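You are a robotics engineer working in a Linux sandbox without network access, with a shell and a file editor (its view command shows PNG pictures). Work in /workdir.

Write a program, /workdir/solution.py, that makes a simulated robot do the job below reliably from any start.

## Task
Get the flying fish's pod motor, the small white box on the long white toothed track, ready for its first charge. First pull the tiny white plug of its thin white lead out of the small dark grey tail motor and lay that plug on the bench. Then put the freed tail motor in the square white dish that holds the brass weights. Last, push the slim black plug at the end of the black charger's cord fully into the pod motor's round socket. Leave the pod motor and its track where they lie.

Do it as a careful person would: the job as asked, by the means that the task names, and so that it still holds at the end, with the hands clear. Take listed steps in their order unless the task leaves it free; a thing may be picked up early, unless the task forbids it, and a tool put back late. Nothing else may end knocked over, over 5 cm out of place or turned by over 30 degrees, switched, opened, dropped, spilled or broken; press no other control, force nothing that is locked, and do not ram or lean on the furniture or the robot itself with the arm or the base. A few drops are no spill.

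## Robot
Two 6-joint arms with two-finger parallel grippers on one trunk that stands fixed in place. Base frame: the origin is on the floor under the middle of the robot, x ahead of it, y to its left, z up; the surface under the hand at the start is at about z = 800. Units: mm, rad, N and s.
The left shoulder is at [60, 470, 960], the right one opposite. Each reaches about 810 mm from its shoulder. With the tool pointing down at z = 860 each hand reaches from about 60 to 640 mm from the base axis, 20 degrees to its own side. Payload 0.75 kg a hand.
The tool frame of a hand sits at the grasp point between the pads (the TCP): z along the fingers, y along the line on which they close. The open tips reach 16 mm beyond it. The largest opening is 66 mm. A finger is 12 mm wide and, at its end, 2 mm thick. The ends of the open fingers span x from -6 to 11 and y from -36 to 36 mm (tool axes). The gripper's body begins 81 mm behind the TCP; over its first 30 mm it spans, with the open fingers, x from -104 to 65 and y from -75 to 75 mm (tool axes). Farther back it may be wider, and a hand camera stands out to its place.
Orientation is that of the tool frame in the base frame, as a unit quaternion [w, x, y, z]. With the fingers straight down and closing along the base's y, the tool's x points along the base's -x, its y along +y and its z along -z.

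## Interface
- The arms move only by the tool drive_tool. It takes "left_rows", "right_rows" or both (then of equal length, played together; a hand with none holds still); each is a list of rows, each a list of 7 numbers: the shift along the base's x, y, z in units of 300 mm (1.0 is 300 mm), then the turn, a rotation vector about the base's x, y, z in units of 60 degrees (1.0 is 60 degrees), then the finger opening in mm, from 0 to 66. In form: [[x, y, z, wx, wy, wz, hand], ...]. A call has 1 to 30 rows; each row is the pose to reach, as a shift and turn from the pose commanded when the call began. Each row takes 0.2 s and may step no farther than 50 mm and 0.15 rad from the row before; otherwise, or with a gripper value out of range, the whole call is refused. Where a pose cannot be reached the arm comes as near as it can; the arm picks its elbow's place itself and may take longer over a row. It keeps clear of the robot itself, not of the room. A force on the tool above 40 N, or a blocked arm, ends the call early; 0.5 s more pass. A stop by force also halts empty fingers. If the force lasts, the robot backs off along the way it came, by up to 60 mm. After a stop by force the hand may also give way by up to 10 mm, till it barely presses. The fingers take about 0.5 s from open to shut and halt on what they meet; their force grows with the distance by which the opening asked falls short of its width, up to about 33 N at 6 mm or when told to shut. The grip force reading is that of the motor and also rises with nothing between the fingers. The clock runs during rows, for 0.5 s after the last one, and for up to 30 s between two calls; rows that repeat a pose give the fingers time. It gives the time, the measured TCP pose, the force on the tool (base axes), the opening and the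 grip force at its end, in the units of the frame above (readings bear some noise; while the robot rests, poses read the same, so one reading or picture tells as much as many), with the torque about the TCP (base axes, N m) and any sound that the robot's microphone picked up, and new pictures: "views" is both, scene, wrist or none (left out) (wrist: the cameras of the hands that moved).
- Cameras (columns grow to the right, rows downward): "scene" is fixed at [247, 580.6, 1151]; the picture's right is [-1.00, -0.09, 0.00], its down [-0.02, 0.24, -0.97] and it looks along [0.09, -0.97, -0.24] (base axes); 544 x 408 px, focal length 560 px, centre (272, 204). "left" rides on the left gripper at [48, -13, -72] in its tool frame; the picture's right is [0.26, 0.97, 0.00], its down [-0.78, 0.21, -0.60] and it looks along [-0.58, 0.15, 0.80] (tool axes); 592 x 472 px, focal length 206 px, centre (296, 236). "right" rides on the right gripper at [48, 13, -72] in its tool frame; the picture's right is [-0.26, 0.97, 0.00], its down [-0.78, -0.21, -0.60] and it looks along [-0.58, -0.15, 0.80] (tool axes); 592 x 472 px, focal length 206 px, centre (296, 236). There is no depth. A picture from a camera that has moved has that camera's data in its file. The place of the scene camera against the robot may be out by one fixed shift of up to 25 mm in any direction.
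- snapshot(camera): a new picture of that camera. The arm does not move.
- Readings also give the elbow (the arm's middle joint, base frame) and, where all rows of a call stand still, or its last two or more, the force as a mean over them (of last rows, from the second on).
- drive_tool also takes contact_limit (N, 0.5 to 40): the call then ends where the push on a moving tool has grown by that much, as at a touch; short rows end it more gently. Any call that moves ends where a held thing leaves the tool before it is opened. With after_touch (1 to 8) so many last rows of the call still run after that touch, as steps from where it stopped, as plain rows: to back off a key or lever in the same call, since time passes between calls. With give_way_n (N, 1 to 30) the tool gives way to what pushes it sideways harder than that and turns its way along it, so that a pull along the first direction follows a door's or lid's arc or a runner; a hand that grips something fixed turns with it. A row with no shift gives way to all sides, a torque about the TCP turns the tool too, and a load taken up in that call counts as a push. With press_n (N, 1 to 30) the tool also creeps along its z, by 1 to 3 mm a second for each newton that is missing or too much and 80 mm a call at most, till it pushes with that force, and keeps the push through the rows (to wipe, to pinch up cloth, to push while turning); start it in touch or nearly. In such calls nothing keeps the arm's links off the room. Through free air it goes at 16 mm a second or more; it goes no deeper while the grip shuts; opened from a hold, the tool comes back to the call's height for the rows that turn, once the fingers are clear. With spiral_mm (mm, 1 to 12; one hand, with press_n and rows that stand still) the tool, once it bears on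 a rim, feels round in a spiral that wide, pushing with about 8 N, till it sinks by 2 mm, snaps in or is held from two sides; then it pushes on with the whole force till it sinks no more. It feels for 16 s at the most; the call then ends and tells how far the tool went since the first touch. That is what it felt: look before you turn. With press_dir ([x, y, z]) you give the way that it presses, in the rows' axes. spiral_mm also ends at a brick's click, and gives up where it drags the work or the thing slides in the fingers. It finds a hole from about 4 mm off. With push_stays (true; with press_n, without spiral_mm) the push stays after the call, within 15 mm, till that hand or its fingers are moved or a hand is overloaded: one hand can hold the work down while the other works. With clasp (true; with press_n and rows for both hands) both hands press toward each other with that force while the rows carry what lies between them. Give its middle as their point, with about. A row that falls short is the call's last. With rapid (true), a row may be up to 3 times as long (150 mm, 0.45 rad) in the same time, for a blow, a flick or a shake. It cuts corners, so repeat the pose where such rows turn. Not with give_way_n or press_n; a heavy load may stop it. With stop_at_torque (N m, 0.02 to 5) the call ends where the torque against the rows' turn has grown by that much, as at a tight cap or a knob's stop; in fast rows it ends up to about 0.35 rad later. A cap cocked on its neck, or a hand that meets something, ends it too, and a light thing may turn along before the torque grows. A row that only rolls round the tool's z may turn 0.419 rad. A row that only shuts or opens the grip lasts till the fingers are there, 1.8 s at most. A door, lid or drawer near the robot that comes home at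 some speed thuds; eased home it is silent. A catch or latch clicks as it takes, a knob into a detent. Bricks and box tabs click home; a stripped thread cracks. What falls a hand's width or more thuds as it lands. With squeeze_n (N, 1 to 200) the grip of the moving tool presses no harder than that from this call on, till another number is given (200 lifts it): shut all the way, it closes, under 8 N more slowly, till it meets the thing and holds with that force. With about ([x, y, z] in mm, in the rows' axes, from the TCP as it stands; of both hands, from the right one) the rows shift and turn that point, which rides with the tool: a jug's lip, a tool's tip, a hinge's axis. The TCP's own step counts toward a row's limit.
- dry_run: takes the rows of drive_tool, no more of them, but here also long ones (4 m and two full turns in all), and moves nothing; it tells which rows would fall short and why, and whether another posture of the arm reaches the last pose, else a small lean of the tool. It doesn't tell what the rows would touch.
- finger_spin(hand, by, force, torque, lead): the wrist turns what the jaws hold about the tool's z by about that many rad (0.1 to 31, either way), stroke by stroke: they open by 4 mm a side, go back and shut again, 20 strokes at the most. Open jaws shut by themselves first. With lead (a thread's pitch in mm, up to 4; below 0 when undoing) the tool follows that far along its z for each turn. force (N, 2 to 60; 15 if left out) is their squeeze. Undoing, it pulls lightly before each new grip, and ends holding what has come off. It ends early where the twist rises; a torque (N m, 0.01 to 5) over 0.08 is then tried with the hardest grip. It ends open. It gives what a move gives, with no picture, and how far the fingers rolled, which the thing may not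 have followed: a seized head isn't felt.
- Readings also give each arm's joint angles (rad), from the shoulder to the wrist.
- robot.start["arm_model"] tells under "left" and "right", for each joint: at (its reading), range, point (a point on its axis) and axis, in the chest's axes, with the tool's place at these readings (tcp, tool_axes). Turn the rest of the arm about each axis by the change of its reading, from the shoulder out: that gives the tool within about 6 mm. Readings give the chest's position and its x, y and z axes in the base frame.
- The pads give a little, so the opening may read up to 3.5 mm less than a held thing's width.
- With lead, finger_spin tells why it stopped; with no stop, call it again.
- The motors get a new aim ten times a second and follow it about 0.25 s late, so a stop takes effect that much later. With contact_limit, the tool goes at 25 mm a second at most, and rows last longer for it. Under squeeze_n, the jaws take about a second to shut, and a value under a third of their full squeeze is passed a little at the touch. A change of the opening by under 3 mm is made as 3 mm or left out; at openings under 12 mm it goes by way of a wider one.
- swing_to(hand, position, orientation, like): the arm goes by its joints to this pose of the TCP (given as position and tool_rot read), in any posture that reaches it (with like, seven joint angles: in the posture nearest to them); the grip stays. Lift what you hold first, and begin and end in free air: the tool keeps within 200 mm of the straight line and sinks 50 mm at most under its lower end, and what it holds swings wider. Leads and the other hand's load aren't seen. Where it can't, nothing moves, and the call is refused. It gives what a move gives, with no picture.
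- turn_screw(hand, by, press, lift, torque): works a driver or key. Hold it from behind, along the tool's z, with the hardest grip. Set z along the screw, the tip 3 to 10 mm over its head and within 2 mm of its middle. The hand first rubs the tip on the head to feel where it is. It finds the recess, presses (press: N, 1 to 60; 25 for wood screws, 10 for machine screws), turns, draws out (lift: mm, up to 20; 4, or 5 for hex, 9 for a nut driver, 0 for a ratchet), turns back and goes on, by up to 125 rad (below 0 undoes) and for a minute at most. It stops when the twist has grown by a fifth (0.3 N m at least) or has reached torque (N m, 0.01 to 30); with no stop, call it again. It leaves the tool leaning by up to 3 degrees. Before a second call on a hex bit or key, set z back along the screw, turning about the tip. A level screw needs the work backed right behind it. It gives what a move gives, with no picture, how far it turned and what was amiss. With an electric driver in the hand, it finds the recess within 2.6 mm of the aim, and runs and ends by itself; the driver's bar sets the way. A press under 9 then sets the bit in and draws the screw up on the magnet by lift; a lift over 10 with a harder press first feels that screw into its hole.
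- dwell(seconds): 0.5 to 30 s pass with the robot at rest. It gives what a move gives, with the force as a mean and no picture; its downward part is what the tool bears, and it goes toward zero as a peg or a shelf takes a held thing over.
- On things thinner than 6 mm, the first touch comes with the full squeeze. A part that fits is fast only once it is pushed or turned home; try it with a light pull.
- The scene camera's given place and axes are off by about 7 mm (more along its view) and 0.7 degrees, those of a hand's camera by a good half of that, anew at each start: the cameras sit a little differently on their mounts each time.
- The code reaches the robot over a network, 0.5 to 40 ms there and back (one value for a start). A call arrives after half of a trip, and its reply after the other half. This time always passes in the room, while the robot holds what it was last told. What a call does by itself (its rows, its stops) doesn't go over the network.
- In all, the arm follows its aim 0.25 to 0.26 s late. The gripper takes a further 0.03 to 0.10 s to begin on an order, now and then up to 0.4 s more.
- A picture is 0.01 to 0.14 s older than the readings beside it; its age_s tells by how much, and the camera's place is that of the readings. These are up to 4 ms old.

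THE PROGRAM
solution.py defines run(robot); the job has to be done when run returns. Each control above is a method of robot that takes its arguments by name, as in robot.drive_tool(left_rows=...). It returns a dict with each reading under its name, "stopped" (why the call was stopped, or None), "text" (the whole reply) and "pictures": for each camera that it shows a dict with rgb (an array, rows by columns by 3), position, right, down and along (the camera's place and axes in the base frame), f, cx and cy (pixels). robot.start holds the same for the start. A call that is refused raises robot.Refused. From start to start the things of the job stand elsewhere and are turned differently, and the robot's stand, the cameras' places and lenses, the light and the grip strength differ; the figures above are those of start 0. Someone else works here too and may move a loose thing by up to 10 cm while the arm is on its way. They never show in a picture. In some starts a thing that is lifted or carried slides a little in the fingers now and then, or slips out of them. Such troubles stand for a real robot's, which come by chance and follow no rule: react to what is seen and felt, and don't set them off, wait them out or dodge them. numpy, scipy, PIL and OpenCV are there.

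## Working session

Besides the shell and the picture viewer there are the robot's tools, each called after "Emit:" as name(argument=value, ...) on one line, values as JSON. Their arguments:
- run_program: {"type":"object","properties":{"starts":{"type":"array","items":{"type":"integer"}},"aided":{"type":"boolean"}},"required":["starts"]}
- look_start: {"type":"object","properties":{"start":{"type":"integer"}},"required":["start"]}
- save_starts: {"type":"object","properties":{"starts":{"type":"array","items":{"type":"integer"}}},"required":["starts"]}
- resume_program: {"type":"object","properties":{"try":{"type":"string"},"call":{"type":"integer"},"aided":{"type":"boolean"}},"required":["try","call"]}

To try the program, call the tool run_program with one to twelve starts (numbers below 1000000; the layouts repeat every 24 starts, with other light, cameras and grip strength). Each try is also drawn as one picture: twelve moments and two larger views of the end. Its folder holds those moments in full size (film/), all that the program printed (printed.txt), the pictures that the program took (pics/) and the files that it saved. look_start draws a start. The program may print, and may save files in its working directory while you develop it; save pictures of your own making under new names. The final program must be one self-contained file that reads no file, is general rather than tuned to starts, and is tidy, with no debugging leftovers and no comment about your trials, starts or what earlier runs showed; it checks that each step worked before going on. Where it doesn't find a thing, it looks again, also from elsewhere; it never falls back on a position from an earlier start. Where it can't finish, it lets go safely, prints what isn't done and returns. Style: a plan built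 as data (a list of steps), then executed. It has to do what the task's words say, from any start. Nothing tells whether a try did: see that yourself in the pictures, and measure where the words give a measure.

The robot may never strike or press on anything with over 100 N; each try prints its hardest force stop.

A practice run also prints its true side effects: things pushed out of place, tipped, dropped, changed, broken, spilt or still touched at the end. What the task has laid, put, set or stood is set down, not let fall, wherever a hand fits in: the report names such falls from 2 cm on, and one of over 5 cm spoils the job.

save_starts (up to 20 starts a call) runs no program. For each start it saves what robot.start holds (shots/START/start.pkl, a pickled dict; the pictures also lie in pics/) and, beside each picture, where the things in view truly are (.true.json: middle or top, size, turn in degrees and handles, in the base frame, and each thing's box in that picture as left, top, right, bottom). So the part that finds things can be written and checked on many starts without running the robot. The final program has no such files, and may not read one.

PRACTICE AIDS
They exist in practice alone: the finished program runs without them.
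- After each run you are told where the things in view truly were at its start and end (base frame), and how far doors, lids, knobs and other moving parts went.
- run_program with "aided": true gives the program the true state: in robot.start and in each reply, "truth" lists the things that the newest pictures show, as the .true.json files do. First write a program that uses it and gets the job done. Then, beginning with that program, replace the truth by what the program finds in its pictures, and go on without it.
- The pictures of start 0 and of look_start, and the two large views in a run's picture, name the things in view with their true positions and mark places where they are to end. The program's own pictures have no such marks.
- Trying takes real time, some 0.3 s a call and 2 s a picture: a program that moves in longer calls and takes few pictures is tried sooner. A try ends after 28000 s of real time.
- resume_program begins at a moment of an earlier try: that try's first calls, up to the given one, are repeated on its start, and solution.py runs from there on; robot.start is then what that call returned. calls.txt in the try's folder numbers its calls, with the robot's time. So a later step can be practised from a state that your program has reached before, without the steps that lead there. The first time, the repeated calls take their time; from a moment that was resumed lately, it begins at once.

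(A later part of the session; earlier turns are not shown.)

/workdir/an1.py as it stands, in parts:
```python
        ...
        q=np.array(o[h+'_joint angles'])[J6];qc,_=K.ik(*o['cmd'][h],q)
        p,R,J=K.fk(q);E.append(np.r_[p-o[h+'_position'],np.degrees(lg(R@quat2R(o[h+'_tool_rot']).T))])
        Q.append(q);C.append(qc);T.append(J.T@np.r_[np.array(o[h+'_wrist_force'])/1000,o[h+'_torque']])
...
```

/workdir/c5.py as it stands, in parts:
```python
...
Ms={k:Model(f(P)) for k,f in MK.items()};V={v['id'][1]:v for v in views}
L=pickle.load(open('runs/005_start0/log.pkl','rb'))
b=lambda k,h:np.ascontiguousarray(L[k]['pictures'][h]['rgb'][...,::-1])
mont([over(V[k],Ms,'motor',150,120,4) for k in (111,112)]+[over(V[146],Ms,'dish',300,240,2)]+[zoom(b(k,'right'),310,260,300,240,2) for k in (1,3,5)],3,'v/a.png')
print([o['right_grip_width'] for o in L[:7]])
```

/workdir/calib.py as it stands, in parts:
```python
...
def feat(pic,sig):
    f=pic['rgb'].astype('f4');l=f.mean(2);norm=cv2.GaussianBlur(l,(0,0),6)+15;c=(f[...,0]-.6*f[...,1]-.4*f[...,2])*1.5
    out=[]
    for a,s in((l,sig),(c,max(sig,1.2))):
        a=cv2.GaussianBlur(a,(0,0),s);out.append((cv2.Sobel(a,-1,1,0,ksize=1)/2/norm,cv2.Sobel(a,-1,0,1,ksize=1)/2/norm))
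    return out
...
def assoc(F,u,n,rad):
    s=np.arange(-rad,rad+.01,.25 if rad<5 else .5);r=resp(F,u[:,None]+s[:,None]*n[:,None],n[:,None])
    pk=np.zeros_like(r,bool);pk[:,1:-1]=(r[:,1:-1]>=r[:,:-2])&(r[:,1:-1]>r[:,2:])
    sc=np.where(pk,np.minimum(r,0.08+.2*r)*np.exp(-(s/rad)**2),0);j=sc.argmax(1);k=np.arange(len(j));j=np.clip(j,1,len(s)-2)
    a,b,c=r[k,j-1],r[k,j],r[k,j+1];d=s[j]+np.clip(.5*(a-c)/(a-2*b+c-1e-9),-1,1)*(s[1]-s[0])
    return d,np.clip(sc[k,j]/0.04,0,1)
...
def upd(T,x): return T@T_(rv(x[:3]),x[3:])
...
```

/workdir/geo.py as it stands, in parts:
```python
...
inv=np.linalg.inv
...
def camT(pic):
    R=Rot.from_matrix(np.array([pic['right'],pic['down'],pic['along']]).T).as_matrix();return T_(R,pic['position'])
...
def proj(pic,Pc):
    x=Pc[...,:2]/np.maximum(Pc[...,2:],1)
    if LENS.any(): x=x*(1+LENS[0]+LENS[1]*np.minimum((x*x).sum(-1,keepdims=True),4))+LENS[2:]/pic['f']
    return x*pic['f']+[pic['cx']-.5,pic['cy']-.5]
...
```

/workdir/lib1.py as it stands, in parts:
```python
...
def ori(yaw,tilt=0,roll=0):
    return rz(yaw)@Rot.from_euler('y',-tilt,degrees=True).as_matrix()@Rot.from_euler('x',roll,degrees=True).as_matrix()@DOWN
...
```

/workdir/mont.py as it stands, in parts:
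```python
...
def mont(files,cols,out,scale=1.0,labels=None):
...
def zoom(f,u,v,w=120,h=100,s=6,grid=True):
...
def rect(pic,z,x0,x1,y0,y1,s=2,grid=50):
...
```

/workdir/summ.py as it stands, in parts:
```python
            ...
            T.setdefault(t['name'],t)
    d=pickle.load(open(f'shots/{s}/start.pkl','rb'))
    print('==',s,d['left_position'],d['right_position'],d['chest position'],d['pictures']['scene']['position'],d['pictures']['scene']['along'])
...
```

View /workdir/v/a.png

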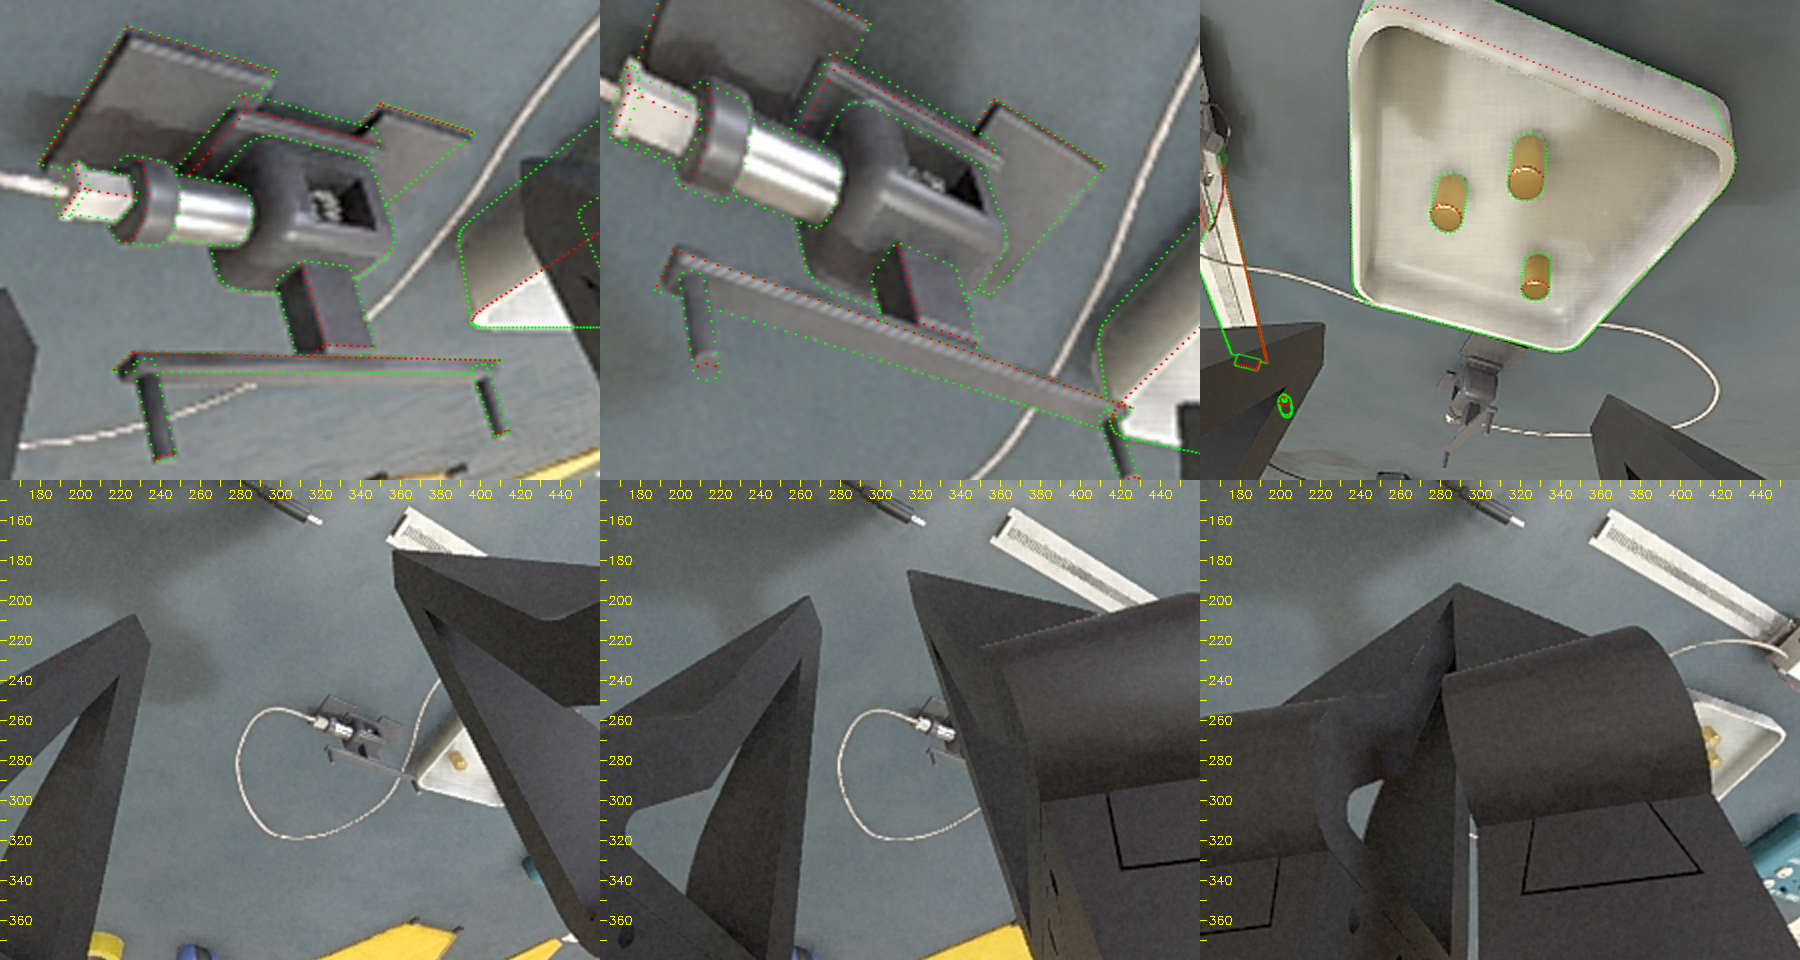

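```bash
cd /workdir
cat > fit_dish.py <<'E'
import numpy as np
W=np.array([(-20,-20),(0,20),(20,0.)])
def sd_box(p,c,h):
    d=np.abs(p-c)-h;return np.linalg.norm(np.maximum(d,0),axis=-1)+np.minimum(d.max(-1),0)
def clear(W,inner,waist=11):
    xs=np.arange(-32,32.1,.5);X=np.stack(np.meshgrid(xs,xs),-1).reshape(-1,2);out=[]
    for a in np.arange(0,180,2.5):
        c,s=np.cos(np.radians(a)),np.sin(np.radians(a));R=np.array([[c,-s],[s,c]])
        wall=(inner-np.abs(X[:,None]+np.array([(16,38),(16,-38),(-16,38),(-16,-38)])@R.T).max(-1)).min(1)
        p=(W[None]-X[:,None])@R
        d=np.minimum(np.minimum(sd_box(p,[0,25],[16,13]),sd_box(p,[0,-25],[16,13])),sd_box(p,[0,0],[waist,15])).min(1)-5.5 if len(W) else wall
        m=np.minimum(d,wall);k=m.argmax();out.append((round(m[k],1),a,X[k]))
    return out
if __name__=='__main__':
  for inner in (44.5,47):
    for tag,w in (('all',W),('no lone',W[1:]),('no one of pair',W[:2])):
        o=clear(w,inner);print(inner,tag,[(float(a),float(b),c.tolist()) for a,b,c in sorted(o,key=lambda t:-t[0])[:3]]);print('    ',[float(a) for a,b,c in o[::3]])
E
python3 fit_dish.py; python3 - <<'E'
import pickle
from calib import *
views,P=pickle.load(open('views4.pkl','rb'));V={v['id']:v for v in views};out=[]
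for k in [('left',146),('left',16),('right',5)]:
    v=V[k];T=inv(v['poses']['dish'])@v['T'];pic=dict(v['pic'],position=T[:3,3],right=T[:3,0],down=T[:3,1],along=T[:3,2])
    out.append(rect(pic,22 if k[1]==16 else 4,-60,60,-60,60,4.5,10))
mont(out,3,'v/a.png')
E
```

```text
44.5 all [(0.4, 45.0, [-5.5, -5.5]), (0.2, 42.5, [-6.5, -5.0]), (0.2, 47.5, [-5.0, -6.5])]
     [-4.5, -5.8, -4.2, -2.7, -1.4, 0.1, 0.4, 0.1, -1.4, -2.7, -4.2, -5.8, -4.5, -5.3, -4.3, -4.4, -4.4, -3.4, -2.7, -3.4, -4.4, -4.4, -4.3, -5.3]
44.5 no lone [(3.5, 0.0, [-25.0, -3.0]), (3.5, 90.0, [-3.0, -25.0]), (3.0, 2.5, [-23.5, -2.5])]
     [3.5, 2.2, 1.2, 0.5, 0.1, 0.1, 0.4, 0.1, 0.1, 0.5, 1.2, 2.2, 3.5, -0.2, -3.3, -3.5, -2.9, -2.5, -2.4, -2.5, -2.9, -3.5, -3.3, -0.2]
44.5 no one of pair [(3.5, 0.0, [25.0, -3.0]), (3.0, 177.5, [23.5, -2.5]), (2.7, 75.0, [-1.0, 0.0])]
     [3.5, -0.2, -3.3, -2.7, -1.4, 0.1, 0.4, 1.6, 1.3, 1.7, 2.7, 2.1, 1.0, -0.5, -2.3, -4.4, -4.4, -3.4, -2.7, -2.9, -1.1, 0.5, 1.2, 2.2]
47 all [(1.8, 45.0, [-6.5, -6.5]), (1.7, 42.5, [-7.5, -6.5]), (1.7, 47.5, [-6.5, -7.5])]
     [-4.5, -4.6, -4.2, -2.1, -0.4, 1.1, 1.8, 1.1, -0.4, -2.1, -4.2, -4.6, -4.5, -4.5, -4.3, -4.2, -3.4, -2.6, -2.4, -2.6, -3.4, -4.2, -4.3, -4.5]
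47 no lone [(4.5, 0.0, [-26.5, -4.5]), (4.5, 90.0, [-4.5, -26.5]), (4.4, 2.5, [-25.0, -3.5])]
     [4.5, 3.7, 2.7, 1.8, 1.6, 1.6, 1.8, 1.6, 1.6, 1.8, 2.7, 3.7, 4.5, 1.2, -1.9, -3.5, -2.9, -2.5, -2.4, -2.5, -2.9, -3.5, -1.9, 1.2]
47 no one of pair [(4.5, 0.0, [26.0, -4.5]), (4.4, 177.5, [25.0, -3.5]), (4.0, 175.0, [23.5, -3.5])]
     [4.5, 1.2, -1.9, -2.1, -0.4, 1.1, 1.8, 2.6, 2.1, 2.7, 2.9, 2.1, 1.0, -0.5, -2.3, -4.2, -3.4, -2.4, -1.7, -1.4, 0.3, 1.8, 2.7, 3.7]
```

View /workdir/v/a.png

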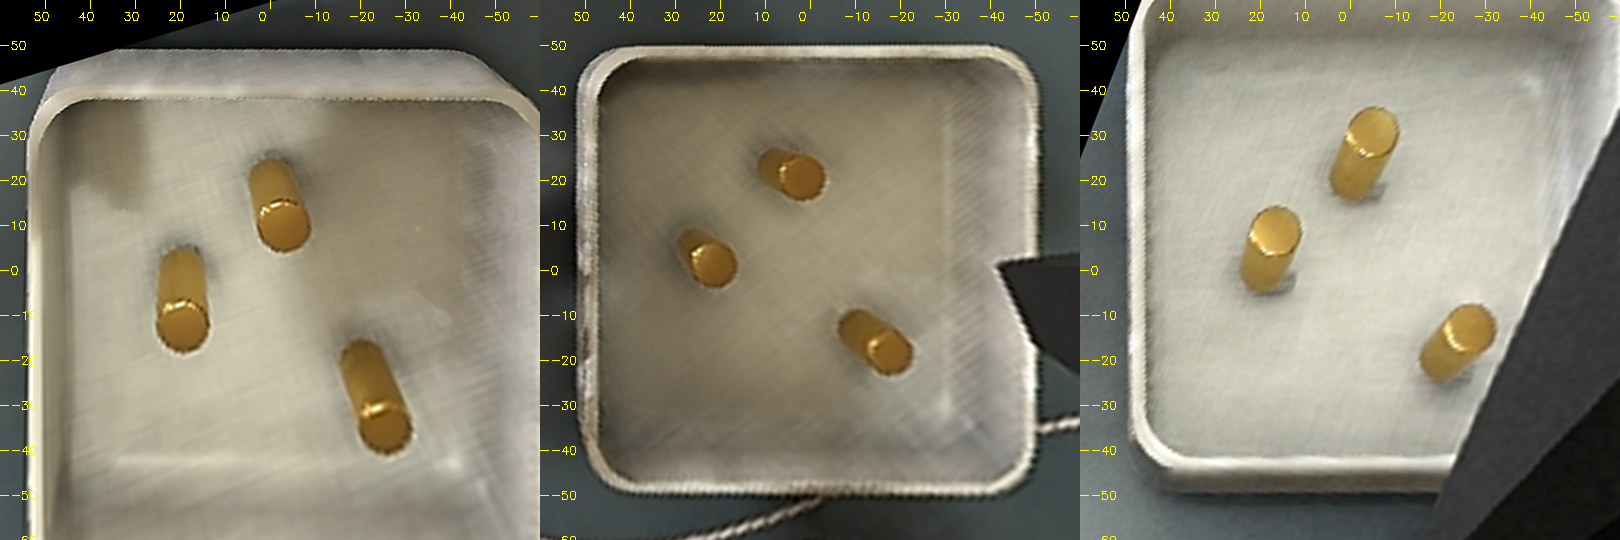

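```bash
cd /workdir
cat > cf.py <<'E'
from calib import *
np.set_printoptions(precision=2,suppress=True,linewidth=200)
def quat2R(q): return Rot.from_quat([q[1],q[2],q[3],q[0]]).as_matrix()
V=[]
def add(o,h,key):
    pic=o['pictures'][h];Tt=T_(quat2R(o[h+'_tool_rot']),o[h+'_position']);V.append(dict(pic=pic,T0=inv(Tt)@camT(pic),w=o[h+'_grip_width'],key=key,h=h))
for s in range(24):
    o=pickle.load(open(f'shots/{s}/start.pkl','rb'))
    for h in('left','right'): add(o,h,(s,h))
L=pickle.load(open('runs/005_start0/log.pkl','rb'))
for k in (1,2,3):
    for h in('left','right'): add(L[k],h,(0,h))
print(V[0]['T0'],V[1]['T0'],V[3]['T0'][:3,3],[v['pic']['f'] for v in V[:12]],[v['w'] for v in V[:12]])
# lines of one finger: tip corners and root corners
p=np.array([-0.5,10.5,1.,0.,0., -18,22,16,0.,0.])
def corners(p):
    xa,xb,t0,ya,yb,xc,xd,t1,yc,yd=p
    return np.array([(xa,ya,16),(xb,yb,16),(xb,t0,16),(xc,yc,-30),(xd,t1,-30)])
LINES=[(0,1,4,.15,.85),(0,3,30,.05,1.3),(2,4,24,.05,.9)]
def pts(p,w):
    c=corners(p);P=[];D=[]
    for sg in(1,-1):
        cc=(c+[0,w/2,0])*[1,sg,1]
        for a,b,n,t0,t1 in LINES:
            t=np.linspace(t0,t1,n)[:,None];P.append(cc[a]+t*(cc[b]-cc[a]));D.append(np.tile(cc[b]-cc[a],(n,1)))
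    return np.vstack(P),np.vstack(D)
keys=sorted({v['key'] for v in V});X={k:np.zeros(6) for k in keys}
for v in V: v['F']=feat(v['pic'],.8)[:1]
for rad in (14,12,8,6,4,3,2,2):
    A=[]
    for v in V:
        P,D=pts(p,v['w']);Ti=inv(upd(v['T0'],X[v['key']]));u=proj(v['pic'],ap(Ti,P));t=proj(v['pic'],ap(Ti,P+.01*D))-u;n=np.c_[-t[:,1],t[:,0]]/np.linalg.norm(t,axis=1)[:,None]
        d,c=assoc(v['F'],u,n,rad)
        if v['w']<50: c[34:58]*=np.arange(24)<10
        A.append((u+d[:,None]*n,n,np.sqrt(c/(1+(d/(rad/3))**2))))
    def res(z):
        r=[]
        for v,(U,n,W) in zip(V,A):
            j=keys.index(v['key']);P,_=pts(z[:10],v['w']);r.append(((proj(v['pic'],ap(inv(upd(v['T0'],z[10+6*j:16+6*j])),P))-U)*n).sum(1)*W)
        return np.r_[np.concatenate(r),(z[10:].reshape(-1,6)/[.005,.005,.005,2.3,2.3,2.3]).ravel()*.7,z[[3,4,8,9]]*3]
    z=np.r_[p,np.concatenate([X[k] for k in keys])]
    r0=res(z);J=np.zeros((len(r0),len(z)));npt=116
    for j in range(10): e=np.zeros(len(z));e[j]=1e-3;J[:,j]=(res(z+e)-r0)/1e-3
    owner=np.r_[np.repeat([keys.index(v['key']) for v in V],npt),np.repeat(np.arange(len(keys)),6),[-1]*4]
    for j in range(6):
        e=np.zeros(len(z));e[10+j::6]=1e-4;d=(res(z+e)-r0)/1e-4;m=owner>=0;J[np.nonzero(m)[0],10+6*owner[m]+j]=d[m]
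    z=z-np.linalg.lstsq(J,r0,rcond=None)[0];p=z[:10];X={k:z[10+6*j:16+6*j] for j,k in enumerate(keys)}
    print(rad,p,np.median(np.abs(res(z)[:-300])).round(3))
x=z[10:].reshape(-1,6)*[57.3,57.3,57.3,1,1,1];print(x.mean(0),x.std(0));print(x[:4])
out=[]
for v in V[2:4]+V[10:12]+V[-3:-1]:
    im=zoom(np.ascontiguousarray(v['pic']['rgb'][...,::-1]),296,260,300,220,2,False);u=proj(v['pic'],ap(inv(upd(v['T0'],X[v['key']])),pts(p,v['w'])[0]))
    for a in u: cv2.circle(im,tuple(((a-[146,150])*16+4).astype(int)),6,(0,255,0),-1,cv2.LINE_AA,3)
    out.append(im)
mont(out,3,'v/a.png')
E
time python3 cf.py
```

```text
[[  0.26  -0.78  -0.58  48.41]
 [  0.97   0.2    0.15 -13.18]
 [ -0.    -0.6    0.8  -72.3 ]
 [  0.     0.     0.     1.  ]] [[ -0.26  -0.78  -0.58  48.39]
 [  0.97  -0.21  -0.15  13.42]
 [ -0.    -0.6    0.8  -72.52]
 [  0.     0.     0.     1.  ]] [ 48.45  12.82 -72.12] [206.5, 206.5, 206.5, 206.5, 206.5, 206.5, 206.5, 206.5, 206.5, 206.5, 206.5, 206.5] [66.1, 66.1, 65.9, 65.9, 65.9, 65.9, 66.0, 66.0, 66.0, 66.0, 65.9, 65.9]
14 [ -0.54   8.04   5.41   0.26   0.03 -16.66  19.05  22.53   0.7   -0.  ] 1.333
12 [ -1.68   7.31   5.61   0.49  -0.01 -14.09  17.    26.19   0.69   0.  ] 0.804
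8 [ -2.19   7.4    5.09   0.4   -0.19 -13.42  16.69  26.31   0.84  -0.  ] 0.567
6 [ -2.02   7.59   4.69   0.11  -0.38 -13.59  16.58  26.51   1.18   0.  ] 0.424
4 [ -1.7    7.65   4.75  -0.22  -0.58 -14.06  16.48  27.08   1.55  -0.  ] 0.339
3 [ -1.51   7.67   4.92  -0.42  -0.72 -14.3   16.49  27.14   1.8   -0.  ] 0.275
2 [ -1.26   7.64   5.37  -0.63  -0.82 -14.53  16.56  27.1    1.97  -0.  ] 0.202
2 [ -1.07   7.67   5.42  -0.76  -0.88 -14.75  16.73  26.6    2.12   0.  ] 0.198
[ 0.03  0.1  -0.13 -0.29  0.57 -0.58] [0.3  0.72 0.84 2.14 2.94 4.9 ]
[[-0.68  1.16 -0.18 -1.09 -1.62  3.14]
 [ 0.26  1.41 -0.39 -1.7   1.7  -3.1 ]
 [-0.04  0.2  -0.5  -0.92  5.6  -6.1 ]
 [ 0.35  0.16  0.27 -0.75 -0.77  0.64]]
real	0m2.883s
user	0m4.014s
sys	0m0.288s
```

View /workdir/v/a.png

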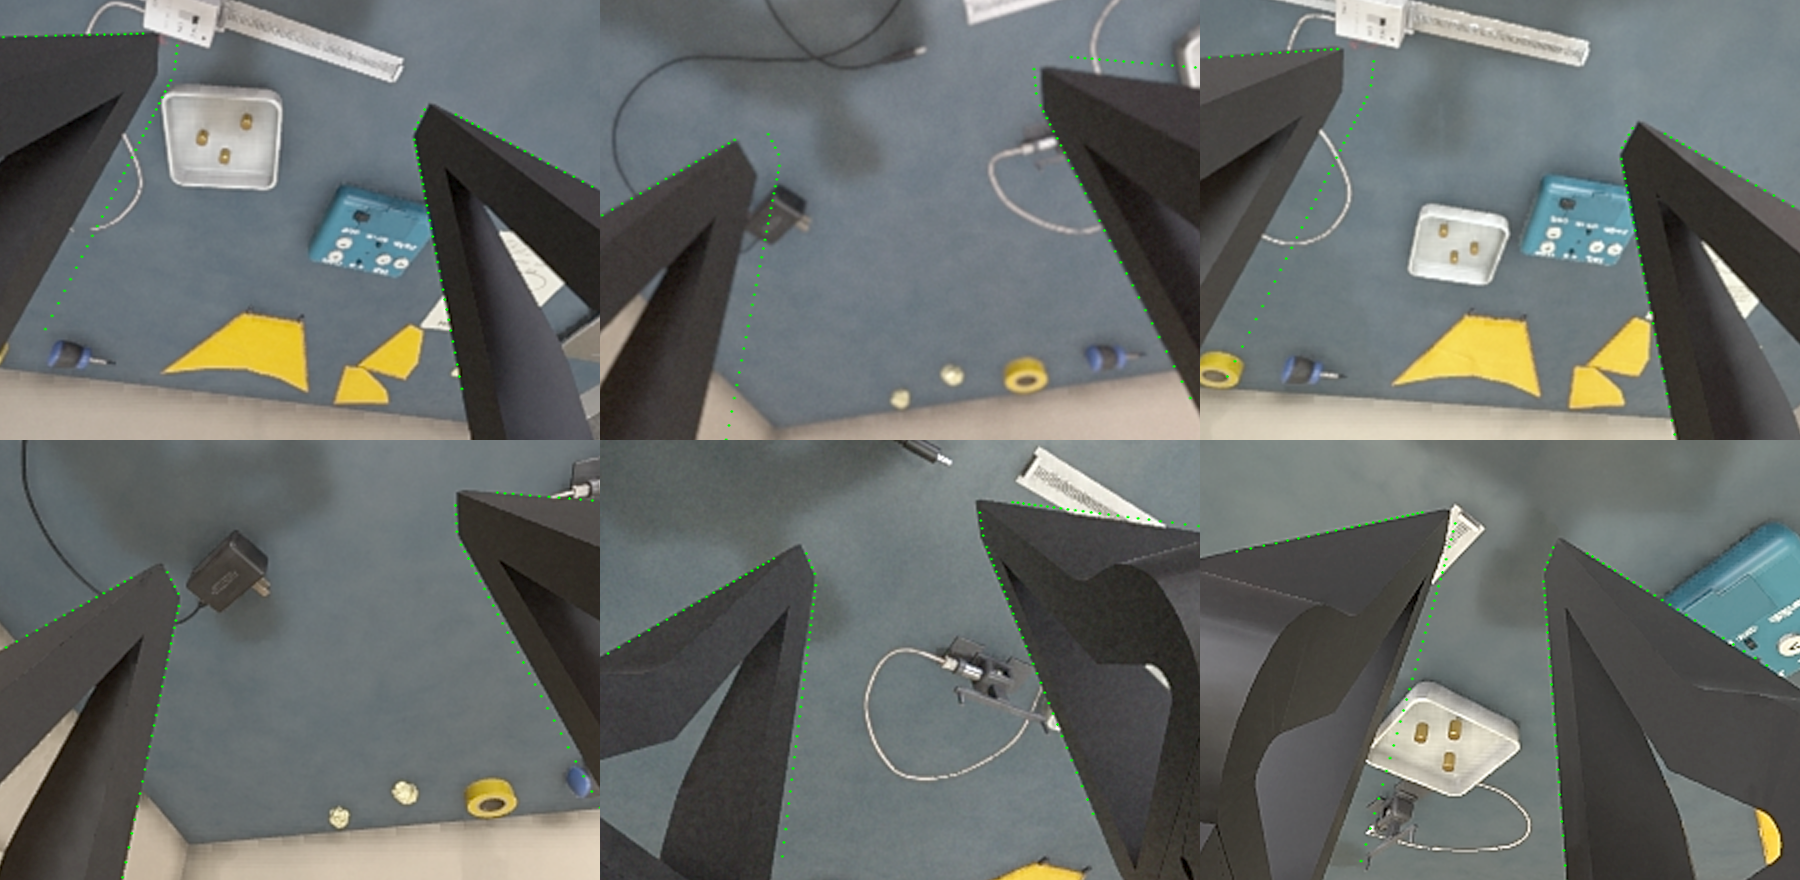

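```bash
cd /workdir && ls -la && cat lib1.py && cat geo.py
```

```text
total 154680
drwxr-xr-x  7 agent agent     4096 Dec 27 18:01 .
drwxr-xr-x 22 root  root      4096 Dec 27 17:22 ..
-rw-r--r--  1 agent agent      940 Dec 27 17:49 an1.py
-rw-r--r--  1 agent agent     2157 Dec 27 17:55 body.py
-rw-r--r--  1 agent agent      799 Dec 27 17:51 c1.py
-rw-r--r--  1 agent agent     1219 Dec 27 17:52 c2.py
-rw-r--r--  1 agent agent     1239 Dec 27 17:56 c3.py
-rw-r--r--  1 agent agent     1101 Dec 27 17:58 c4.py
-rw-r--r--  1 agent agent     1187 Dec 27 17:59 c5.py
-rw-r--r--  1 agent agent     5759 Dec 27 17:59 calib.py
-rw-r--r--  1 agent agent     3060 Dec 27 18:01 cf.py
-rw-r--r--  1 agent agent     1063 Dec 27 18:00 fit_dish.py
-rw-r--r--  1 agent agent     3771 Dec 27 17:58 geo.py
-rw-r--r--  1 agent agent     1877 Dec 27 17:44 lib0.py
-rw-r--r--  1 agent agent     3086 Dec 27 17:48 lib1.py
-rw-r--r--  1 agent agent     2040 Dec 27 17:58 models0.py
-rw-r--r--  1 agent agent     2189 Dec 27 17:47 mont.py
drwxr-xr-x  2 agent agent     4096 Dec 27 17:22 pics
drwxr-xr-x  6 agent agent     4096 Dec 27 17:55 runs
drwxr-xr-x 26 agent agent     4096 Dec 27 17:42 shots
-rw-r--r--  1 agent agent      494 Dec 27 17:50 show0.py
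-rw-r--r--  1 agent agent     5243 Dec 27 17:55 solution.py
drwxr-xr-x  3 agent agent     4096 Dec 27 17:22 start0
-rw-r--r--  1 agent agent      944 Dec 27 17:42 summ.py
-rw-r--r--  1 agent agent      507 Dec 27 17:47 summ2.py
drwxr-xr-x  2 agent agent     4096 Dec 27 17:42 v
-rw-r--r--  1 agent agent 19012769 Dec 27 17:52 views0.pkl
-rw-r--r--  1 agent agent 18175832 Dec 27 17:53 views1.pkl
-rw-r--r--  1 agent agent 56482088 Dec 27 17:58 views2.pkl
-rw-r--r--  1 agent agent 25726471 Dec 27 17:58 views3.pkl
-rw-r--r--  1 agent agent 38868342 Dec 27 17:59 views4.pkl
import numpy as np, pickle, time
from scipy.spatial.transform import Rotation as Rot
np.set_printoptions(precision=2,suppress=True,linewidth=200)
DOWN=np.diag([-1.,1,-1])
def quat2R(q): return Rot.from_quat([q[1],q[2],q[3],q[0]]).as_matrix()
def rz(d): return Rot.from_euler('z',d,degrees=True).as_matrix()
def rv(v): return Rot.from_rotvec(v).as_matrix()
def lg(R): return Rot.from_matrix(R).as_rotvec()
def ori(yaw,tilt=0,roll=0):
    return rz(yaw)@Rot.from_euler('y',-tilt,degrees=True).as_matrix()@Rot.from_euler('x',roll,degrees=True).as_matrix()@DOWN
J6=[0,1,3,4,5,6]
class Kin:
    def __init__(s,start,h):
        m=start['arm_model'][h];c=np.array([0,0,960.])
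        s.at=np.array(m['at'])[J6];s.pt=np.array(m['point'])[J6]+c;s.ax=np.array(m['axis'])[J6];s.ax/=np.linalg.norm(s.ax,axis=1)[:,None]
        s.p=np.array(m['tcp'])+c;s.R=Rot.from_matrix(np.array(m['tool_axes']).T).as_matrix()
    def fk(s,q):
        R=np.eye(3);t=np.zeros(3);A=[];P=[]
        for i in range(6):
            A.append(R@s.ax[i]);P.append(R@s.pt[i]+t)
            r=rv(s.ax[i]*(q[i]-s.at[i]));t=R@(s.pt[i]-r@s.pt[i])+t;R=R@r
        p=R@s.p+t;A=np.array(A)
        return p,R@s.R,np.vstack([np.cross(A,p-np.array(P)).T,A.T])
    def ik(s,p,R,q):
        q=np.array(q,float)
        for _ in range(60):
            p0,R0,J=s.fk(q);e=np.r_[p-p0,200*lg(R@R0.T)];J=J*np.r_[1,1,1,200,200,200][:,None]
            if np.linalg.norm(e)<1e-3:break
            d=np.linalg.solve(J.T@J+1*np.eye(6),J.T@e);q+=d*min(1,0.3/np.abs(d).max())
        return q,np.linalg.norm(e)
class Bot:
    def __init__(s,robot):
        s.r=robot;s.last=robot.start;s.log=[robot.start];s.grip={h:min(66,robot.start[h+'_grip_width']) for h in('left','right')}
        s.cmd={h:s.pose(h) for h in s.grip};s.last['cmd']=dict(s.cmd)
    def pose(s,h): return np.array(s.last[h+'_position']),quat2R(s.last[h+'_tool_rot'])
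    def rows(s,h,dp,dr,g,n):
        return [[*(dp*k/n/300),*(dr*k/n/np.radians(60)),g] for k in range(1,n+1)]
    def move(s,views='none',step=30,hold=0,kw={},quiet=False,**t):
        D={}
        for h,(p,R,g) in t.items():
            p0,R0=s.cmd[h]
            p=p0 if p is None else np.array(p,float);R=R0 if R is None else R
            if g is not None: s.grip[h]=g
            D[h]=(p-p0,lg(R@R0.T));s.cmd[h]=(p,R)
        n=int(max(1,*[np.ceil(max(np.linalg.norm(a)/step,np.linalg.norm(b)/0.13)) for a,b in D.values()]))
        n=min(n,30-hold)
        a={}
        for h,(dp,dr) in D.items():
            r=s.rows(h,dp,dr,s.grip[h],n);a[h+'_rows']=r+[r[-1]]*hold
        o=s.r.drive_tool(views=views,**a,**kw);s.note(o)
        for h in t:
            p0,R0=s.pose(h);p,R=s.cmd[h]
            if not quiet or o['stopped'] or 'reach' in o['text']:print(len(s.log)-1,h,'t',o['clock'],'pos',p0,'err',p0-p,np.degrees(lg(R0@R.T)),'F',o[h+'_wrist_force'],'g',o[h+'_grip_width'],o[h+'_grip_force'],o['stopped'],[l for l in o['text'].split('\n') if 'reach' in l])
        return o
    def note(s,o): o['cmd']=dict(s.cmd);s.last=o;s.log.append(o)
    def save(s): pickle.dump(s.log,open('log.pkl','wb'))
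import numpy as np, cv2
from scipy.spatial import ConvexHull
from scipy.spatial.transform import Rotation as Rot
from scipy.ndimage import map_coordinates
def rv(v): return Rot.from_rotvec(v).as_matrix()
def lg(R): return Rot.from_matrix(R).as_rotvec()
def T_(R=np.eye(3),p=(0,0,0)):
    T=np.eye(4);T[:3,:3]=R;T[:3,3]=p;return T
def ap(T,P): return np.asarray(P)@T[:3,:3].T+T[:3,3]
inv=np.linalg.inv
def flat(x,y,yaw=0,z=800): return T_(rv([0,0,np.radians(yaw)]),(x,y,z))
def box(x0,x1,y0,y1,z0,z1,r=0):
    if not r: return np.array([(x,y,z) for x in(x0,x1) for y in(y0,y1) for z in(z0,z1)],float)
    c=box(x0+r,x1-r,y0+r,y1-r,z0+r,z1-r);s=box(-1,1,-1,1,-1,1)
    d=np.array([(1,0,0),(0,1,0),(0,0,1),(1,1,0),(1,0,1),(0,1,1),(1,1,1)],float);d/=np.linalg.norm(d,axis=1)[:,None]
    return (c[:,None]+r*s[:,None]*d).reshape(-1,3)
def cyl(axis,a,b,r,lo,hi,r2=None,n=20):
    t=np.arange(n)*2*np.pi/n
    return np.vstack([np.insert(np.c_[a+q*np.cos(t),b+q*np.sin(t)],axis,h,axis=1) for q,h in((r,lo),(r2 or r,hi))])
def rsq(h,r,z,n=5):
    t=np.linspace(0,np.pi/2,n)
    return np.vstack([np.c_[sx*(h-r+r*np.cos(t)),sy*(h-r+r*np.sin(t)),np.full(n,z)] for sx in(1,-1) for sy in(1,-1)])
class Model:
    """parts: list of (points, kind); kind 's' solid, 'g' does not hide others, 'o' only hides"""
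    def __init__(s,parts,step=1.5):
        s.parts=parts;s.planes=[];rows=[]
        for k,(pts,kind) in enumerate(parts):
            H=ConvexHull(pts);eq=H.equations
            if kind!='g': s.planes.append((k,np.unique(eq.round(5),axis=0)))
            if kind=='o': continue
            for f,nb in enumerate(H.neighbors):
                for j,g in enumerate(nb):
                    if g<f or eq[f,:3]@eq[g,:3]>0.9999: continue
                    i0,i1=np.delete(H.simplices[f],j);L=np.linalg.norm(pts[i1]-pts[i0]);n=max(1,int(round(L/step)))
                    for t in (np.arange(n)+.5)/n: rows.append([*(pts[i0]+t*(pts[i1]-pts[i0])),*(pts[i1]-pts[i0])/L,*eq[f,:3],*eq[g,:3],k,L/n,i0,i1,t])
        r=np.array(rows);s.p,s.t,s.n1,s.n2=r[:,:3],r[:,3:6],r[:,6:9],r[:,9:12];s.k=r[:,12].astype(int);s.w=r[:,13];s.i0=r[:,14].astype(int);s.i1=r[:,15].astype(int);s.f=r[:,16]
        s.sharp=(s.n1*s.n2).sum(1)<0.6
        s.skip=np.zeros(len(r),bool)
        for k,(pts,kind) in enumerate(parts):
            if kind=='u': s.skip|=(s.k==k)&(s.p[:,2]<pts[:,2].min()+.01)&(s.p[:,1]>pts[:,1].min()+5)
    def hidden(s,eye,P,own=None,beyond=False):
        out=np.zeros(len(P),bool);D=P-eye
        for k,E in s.planes:
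            a=E[:,:3]@eye+E[:,3]+0.05;b=D@E[:,:3].T
            with np.errstate(divide='ignore',invalid='ignore'): t=-a/b
            lo=np.where(b<0,t,-np.inf).max(1);hi=np.where(b>0,t,np.inf).min(1)
            out|=(lo<hi)&((lo<1)|beyond)&(hi>0)&(own!=k if own is not None else True)
        return out
    def visible(s,eye):
        d=eye-s.p;d/=np.linalg.norm(d,axis=1)[:,None];a=(d*s.n1).sum(1);b=(d*s.n2).sum(1)
        sil=a*b<0
        i=np.nonzero((sil|(s.sharp&(a>0.1)&(b>0.1)))&~s.skip)[0]
        i=i[~s.hidden(eye,s.p[i],s.k[i])]
        return i,sil[i]
def camT(pic):
    R=Rot.from_matrix(np.array([pic['right'],pic['down'],pic['along']]).T).as_matrix();return T_(R,pic['position'])
LENS=np.zeros(4)
def proj(pic,Pc):
    x=Pc[...,:2]/np.maximum(Pc[...,2:],1)
    if LENS.any(): x=x*(1+LENS[0]+LENS[1]*np.minimum((x*x).sum(-1,keepdims=True),4))+LENS[2:]/pic['f']
    return x*pic['f']+[pic['cx']-.5,pic['cy']-.5]
def draw(im,pic,M,Tco,s=1,off=(0,0),col=(0,255,0)):
    i,sil=M.visible(inv(Tco)[:3,3]);Pc=ap(Tco,M.p[i]);u=(proj(pic,Pc)-off)*s+(s-1)/2
    for p,q,z in zip(u,sil,Pc[:,2]):
        if z>5 and abs(p).max()<5000: cv2.circle(im,(int(round(p[0]*8)),int(round(p[1]*8))),5 if s>2 else 3,col if q else (0,0,255),-1,cv2.LINE_AA,3)
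```

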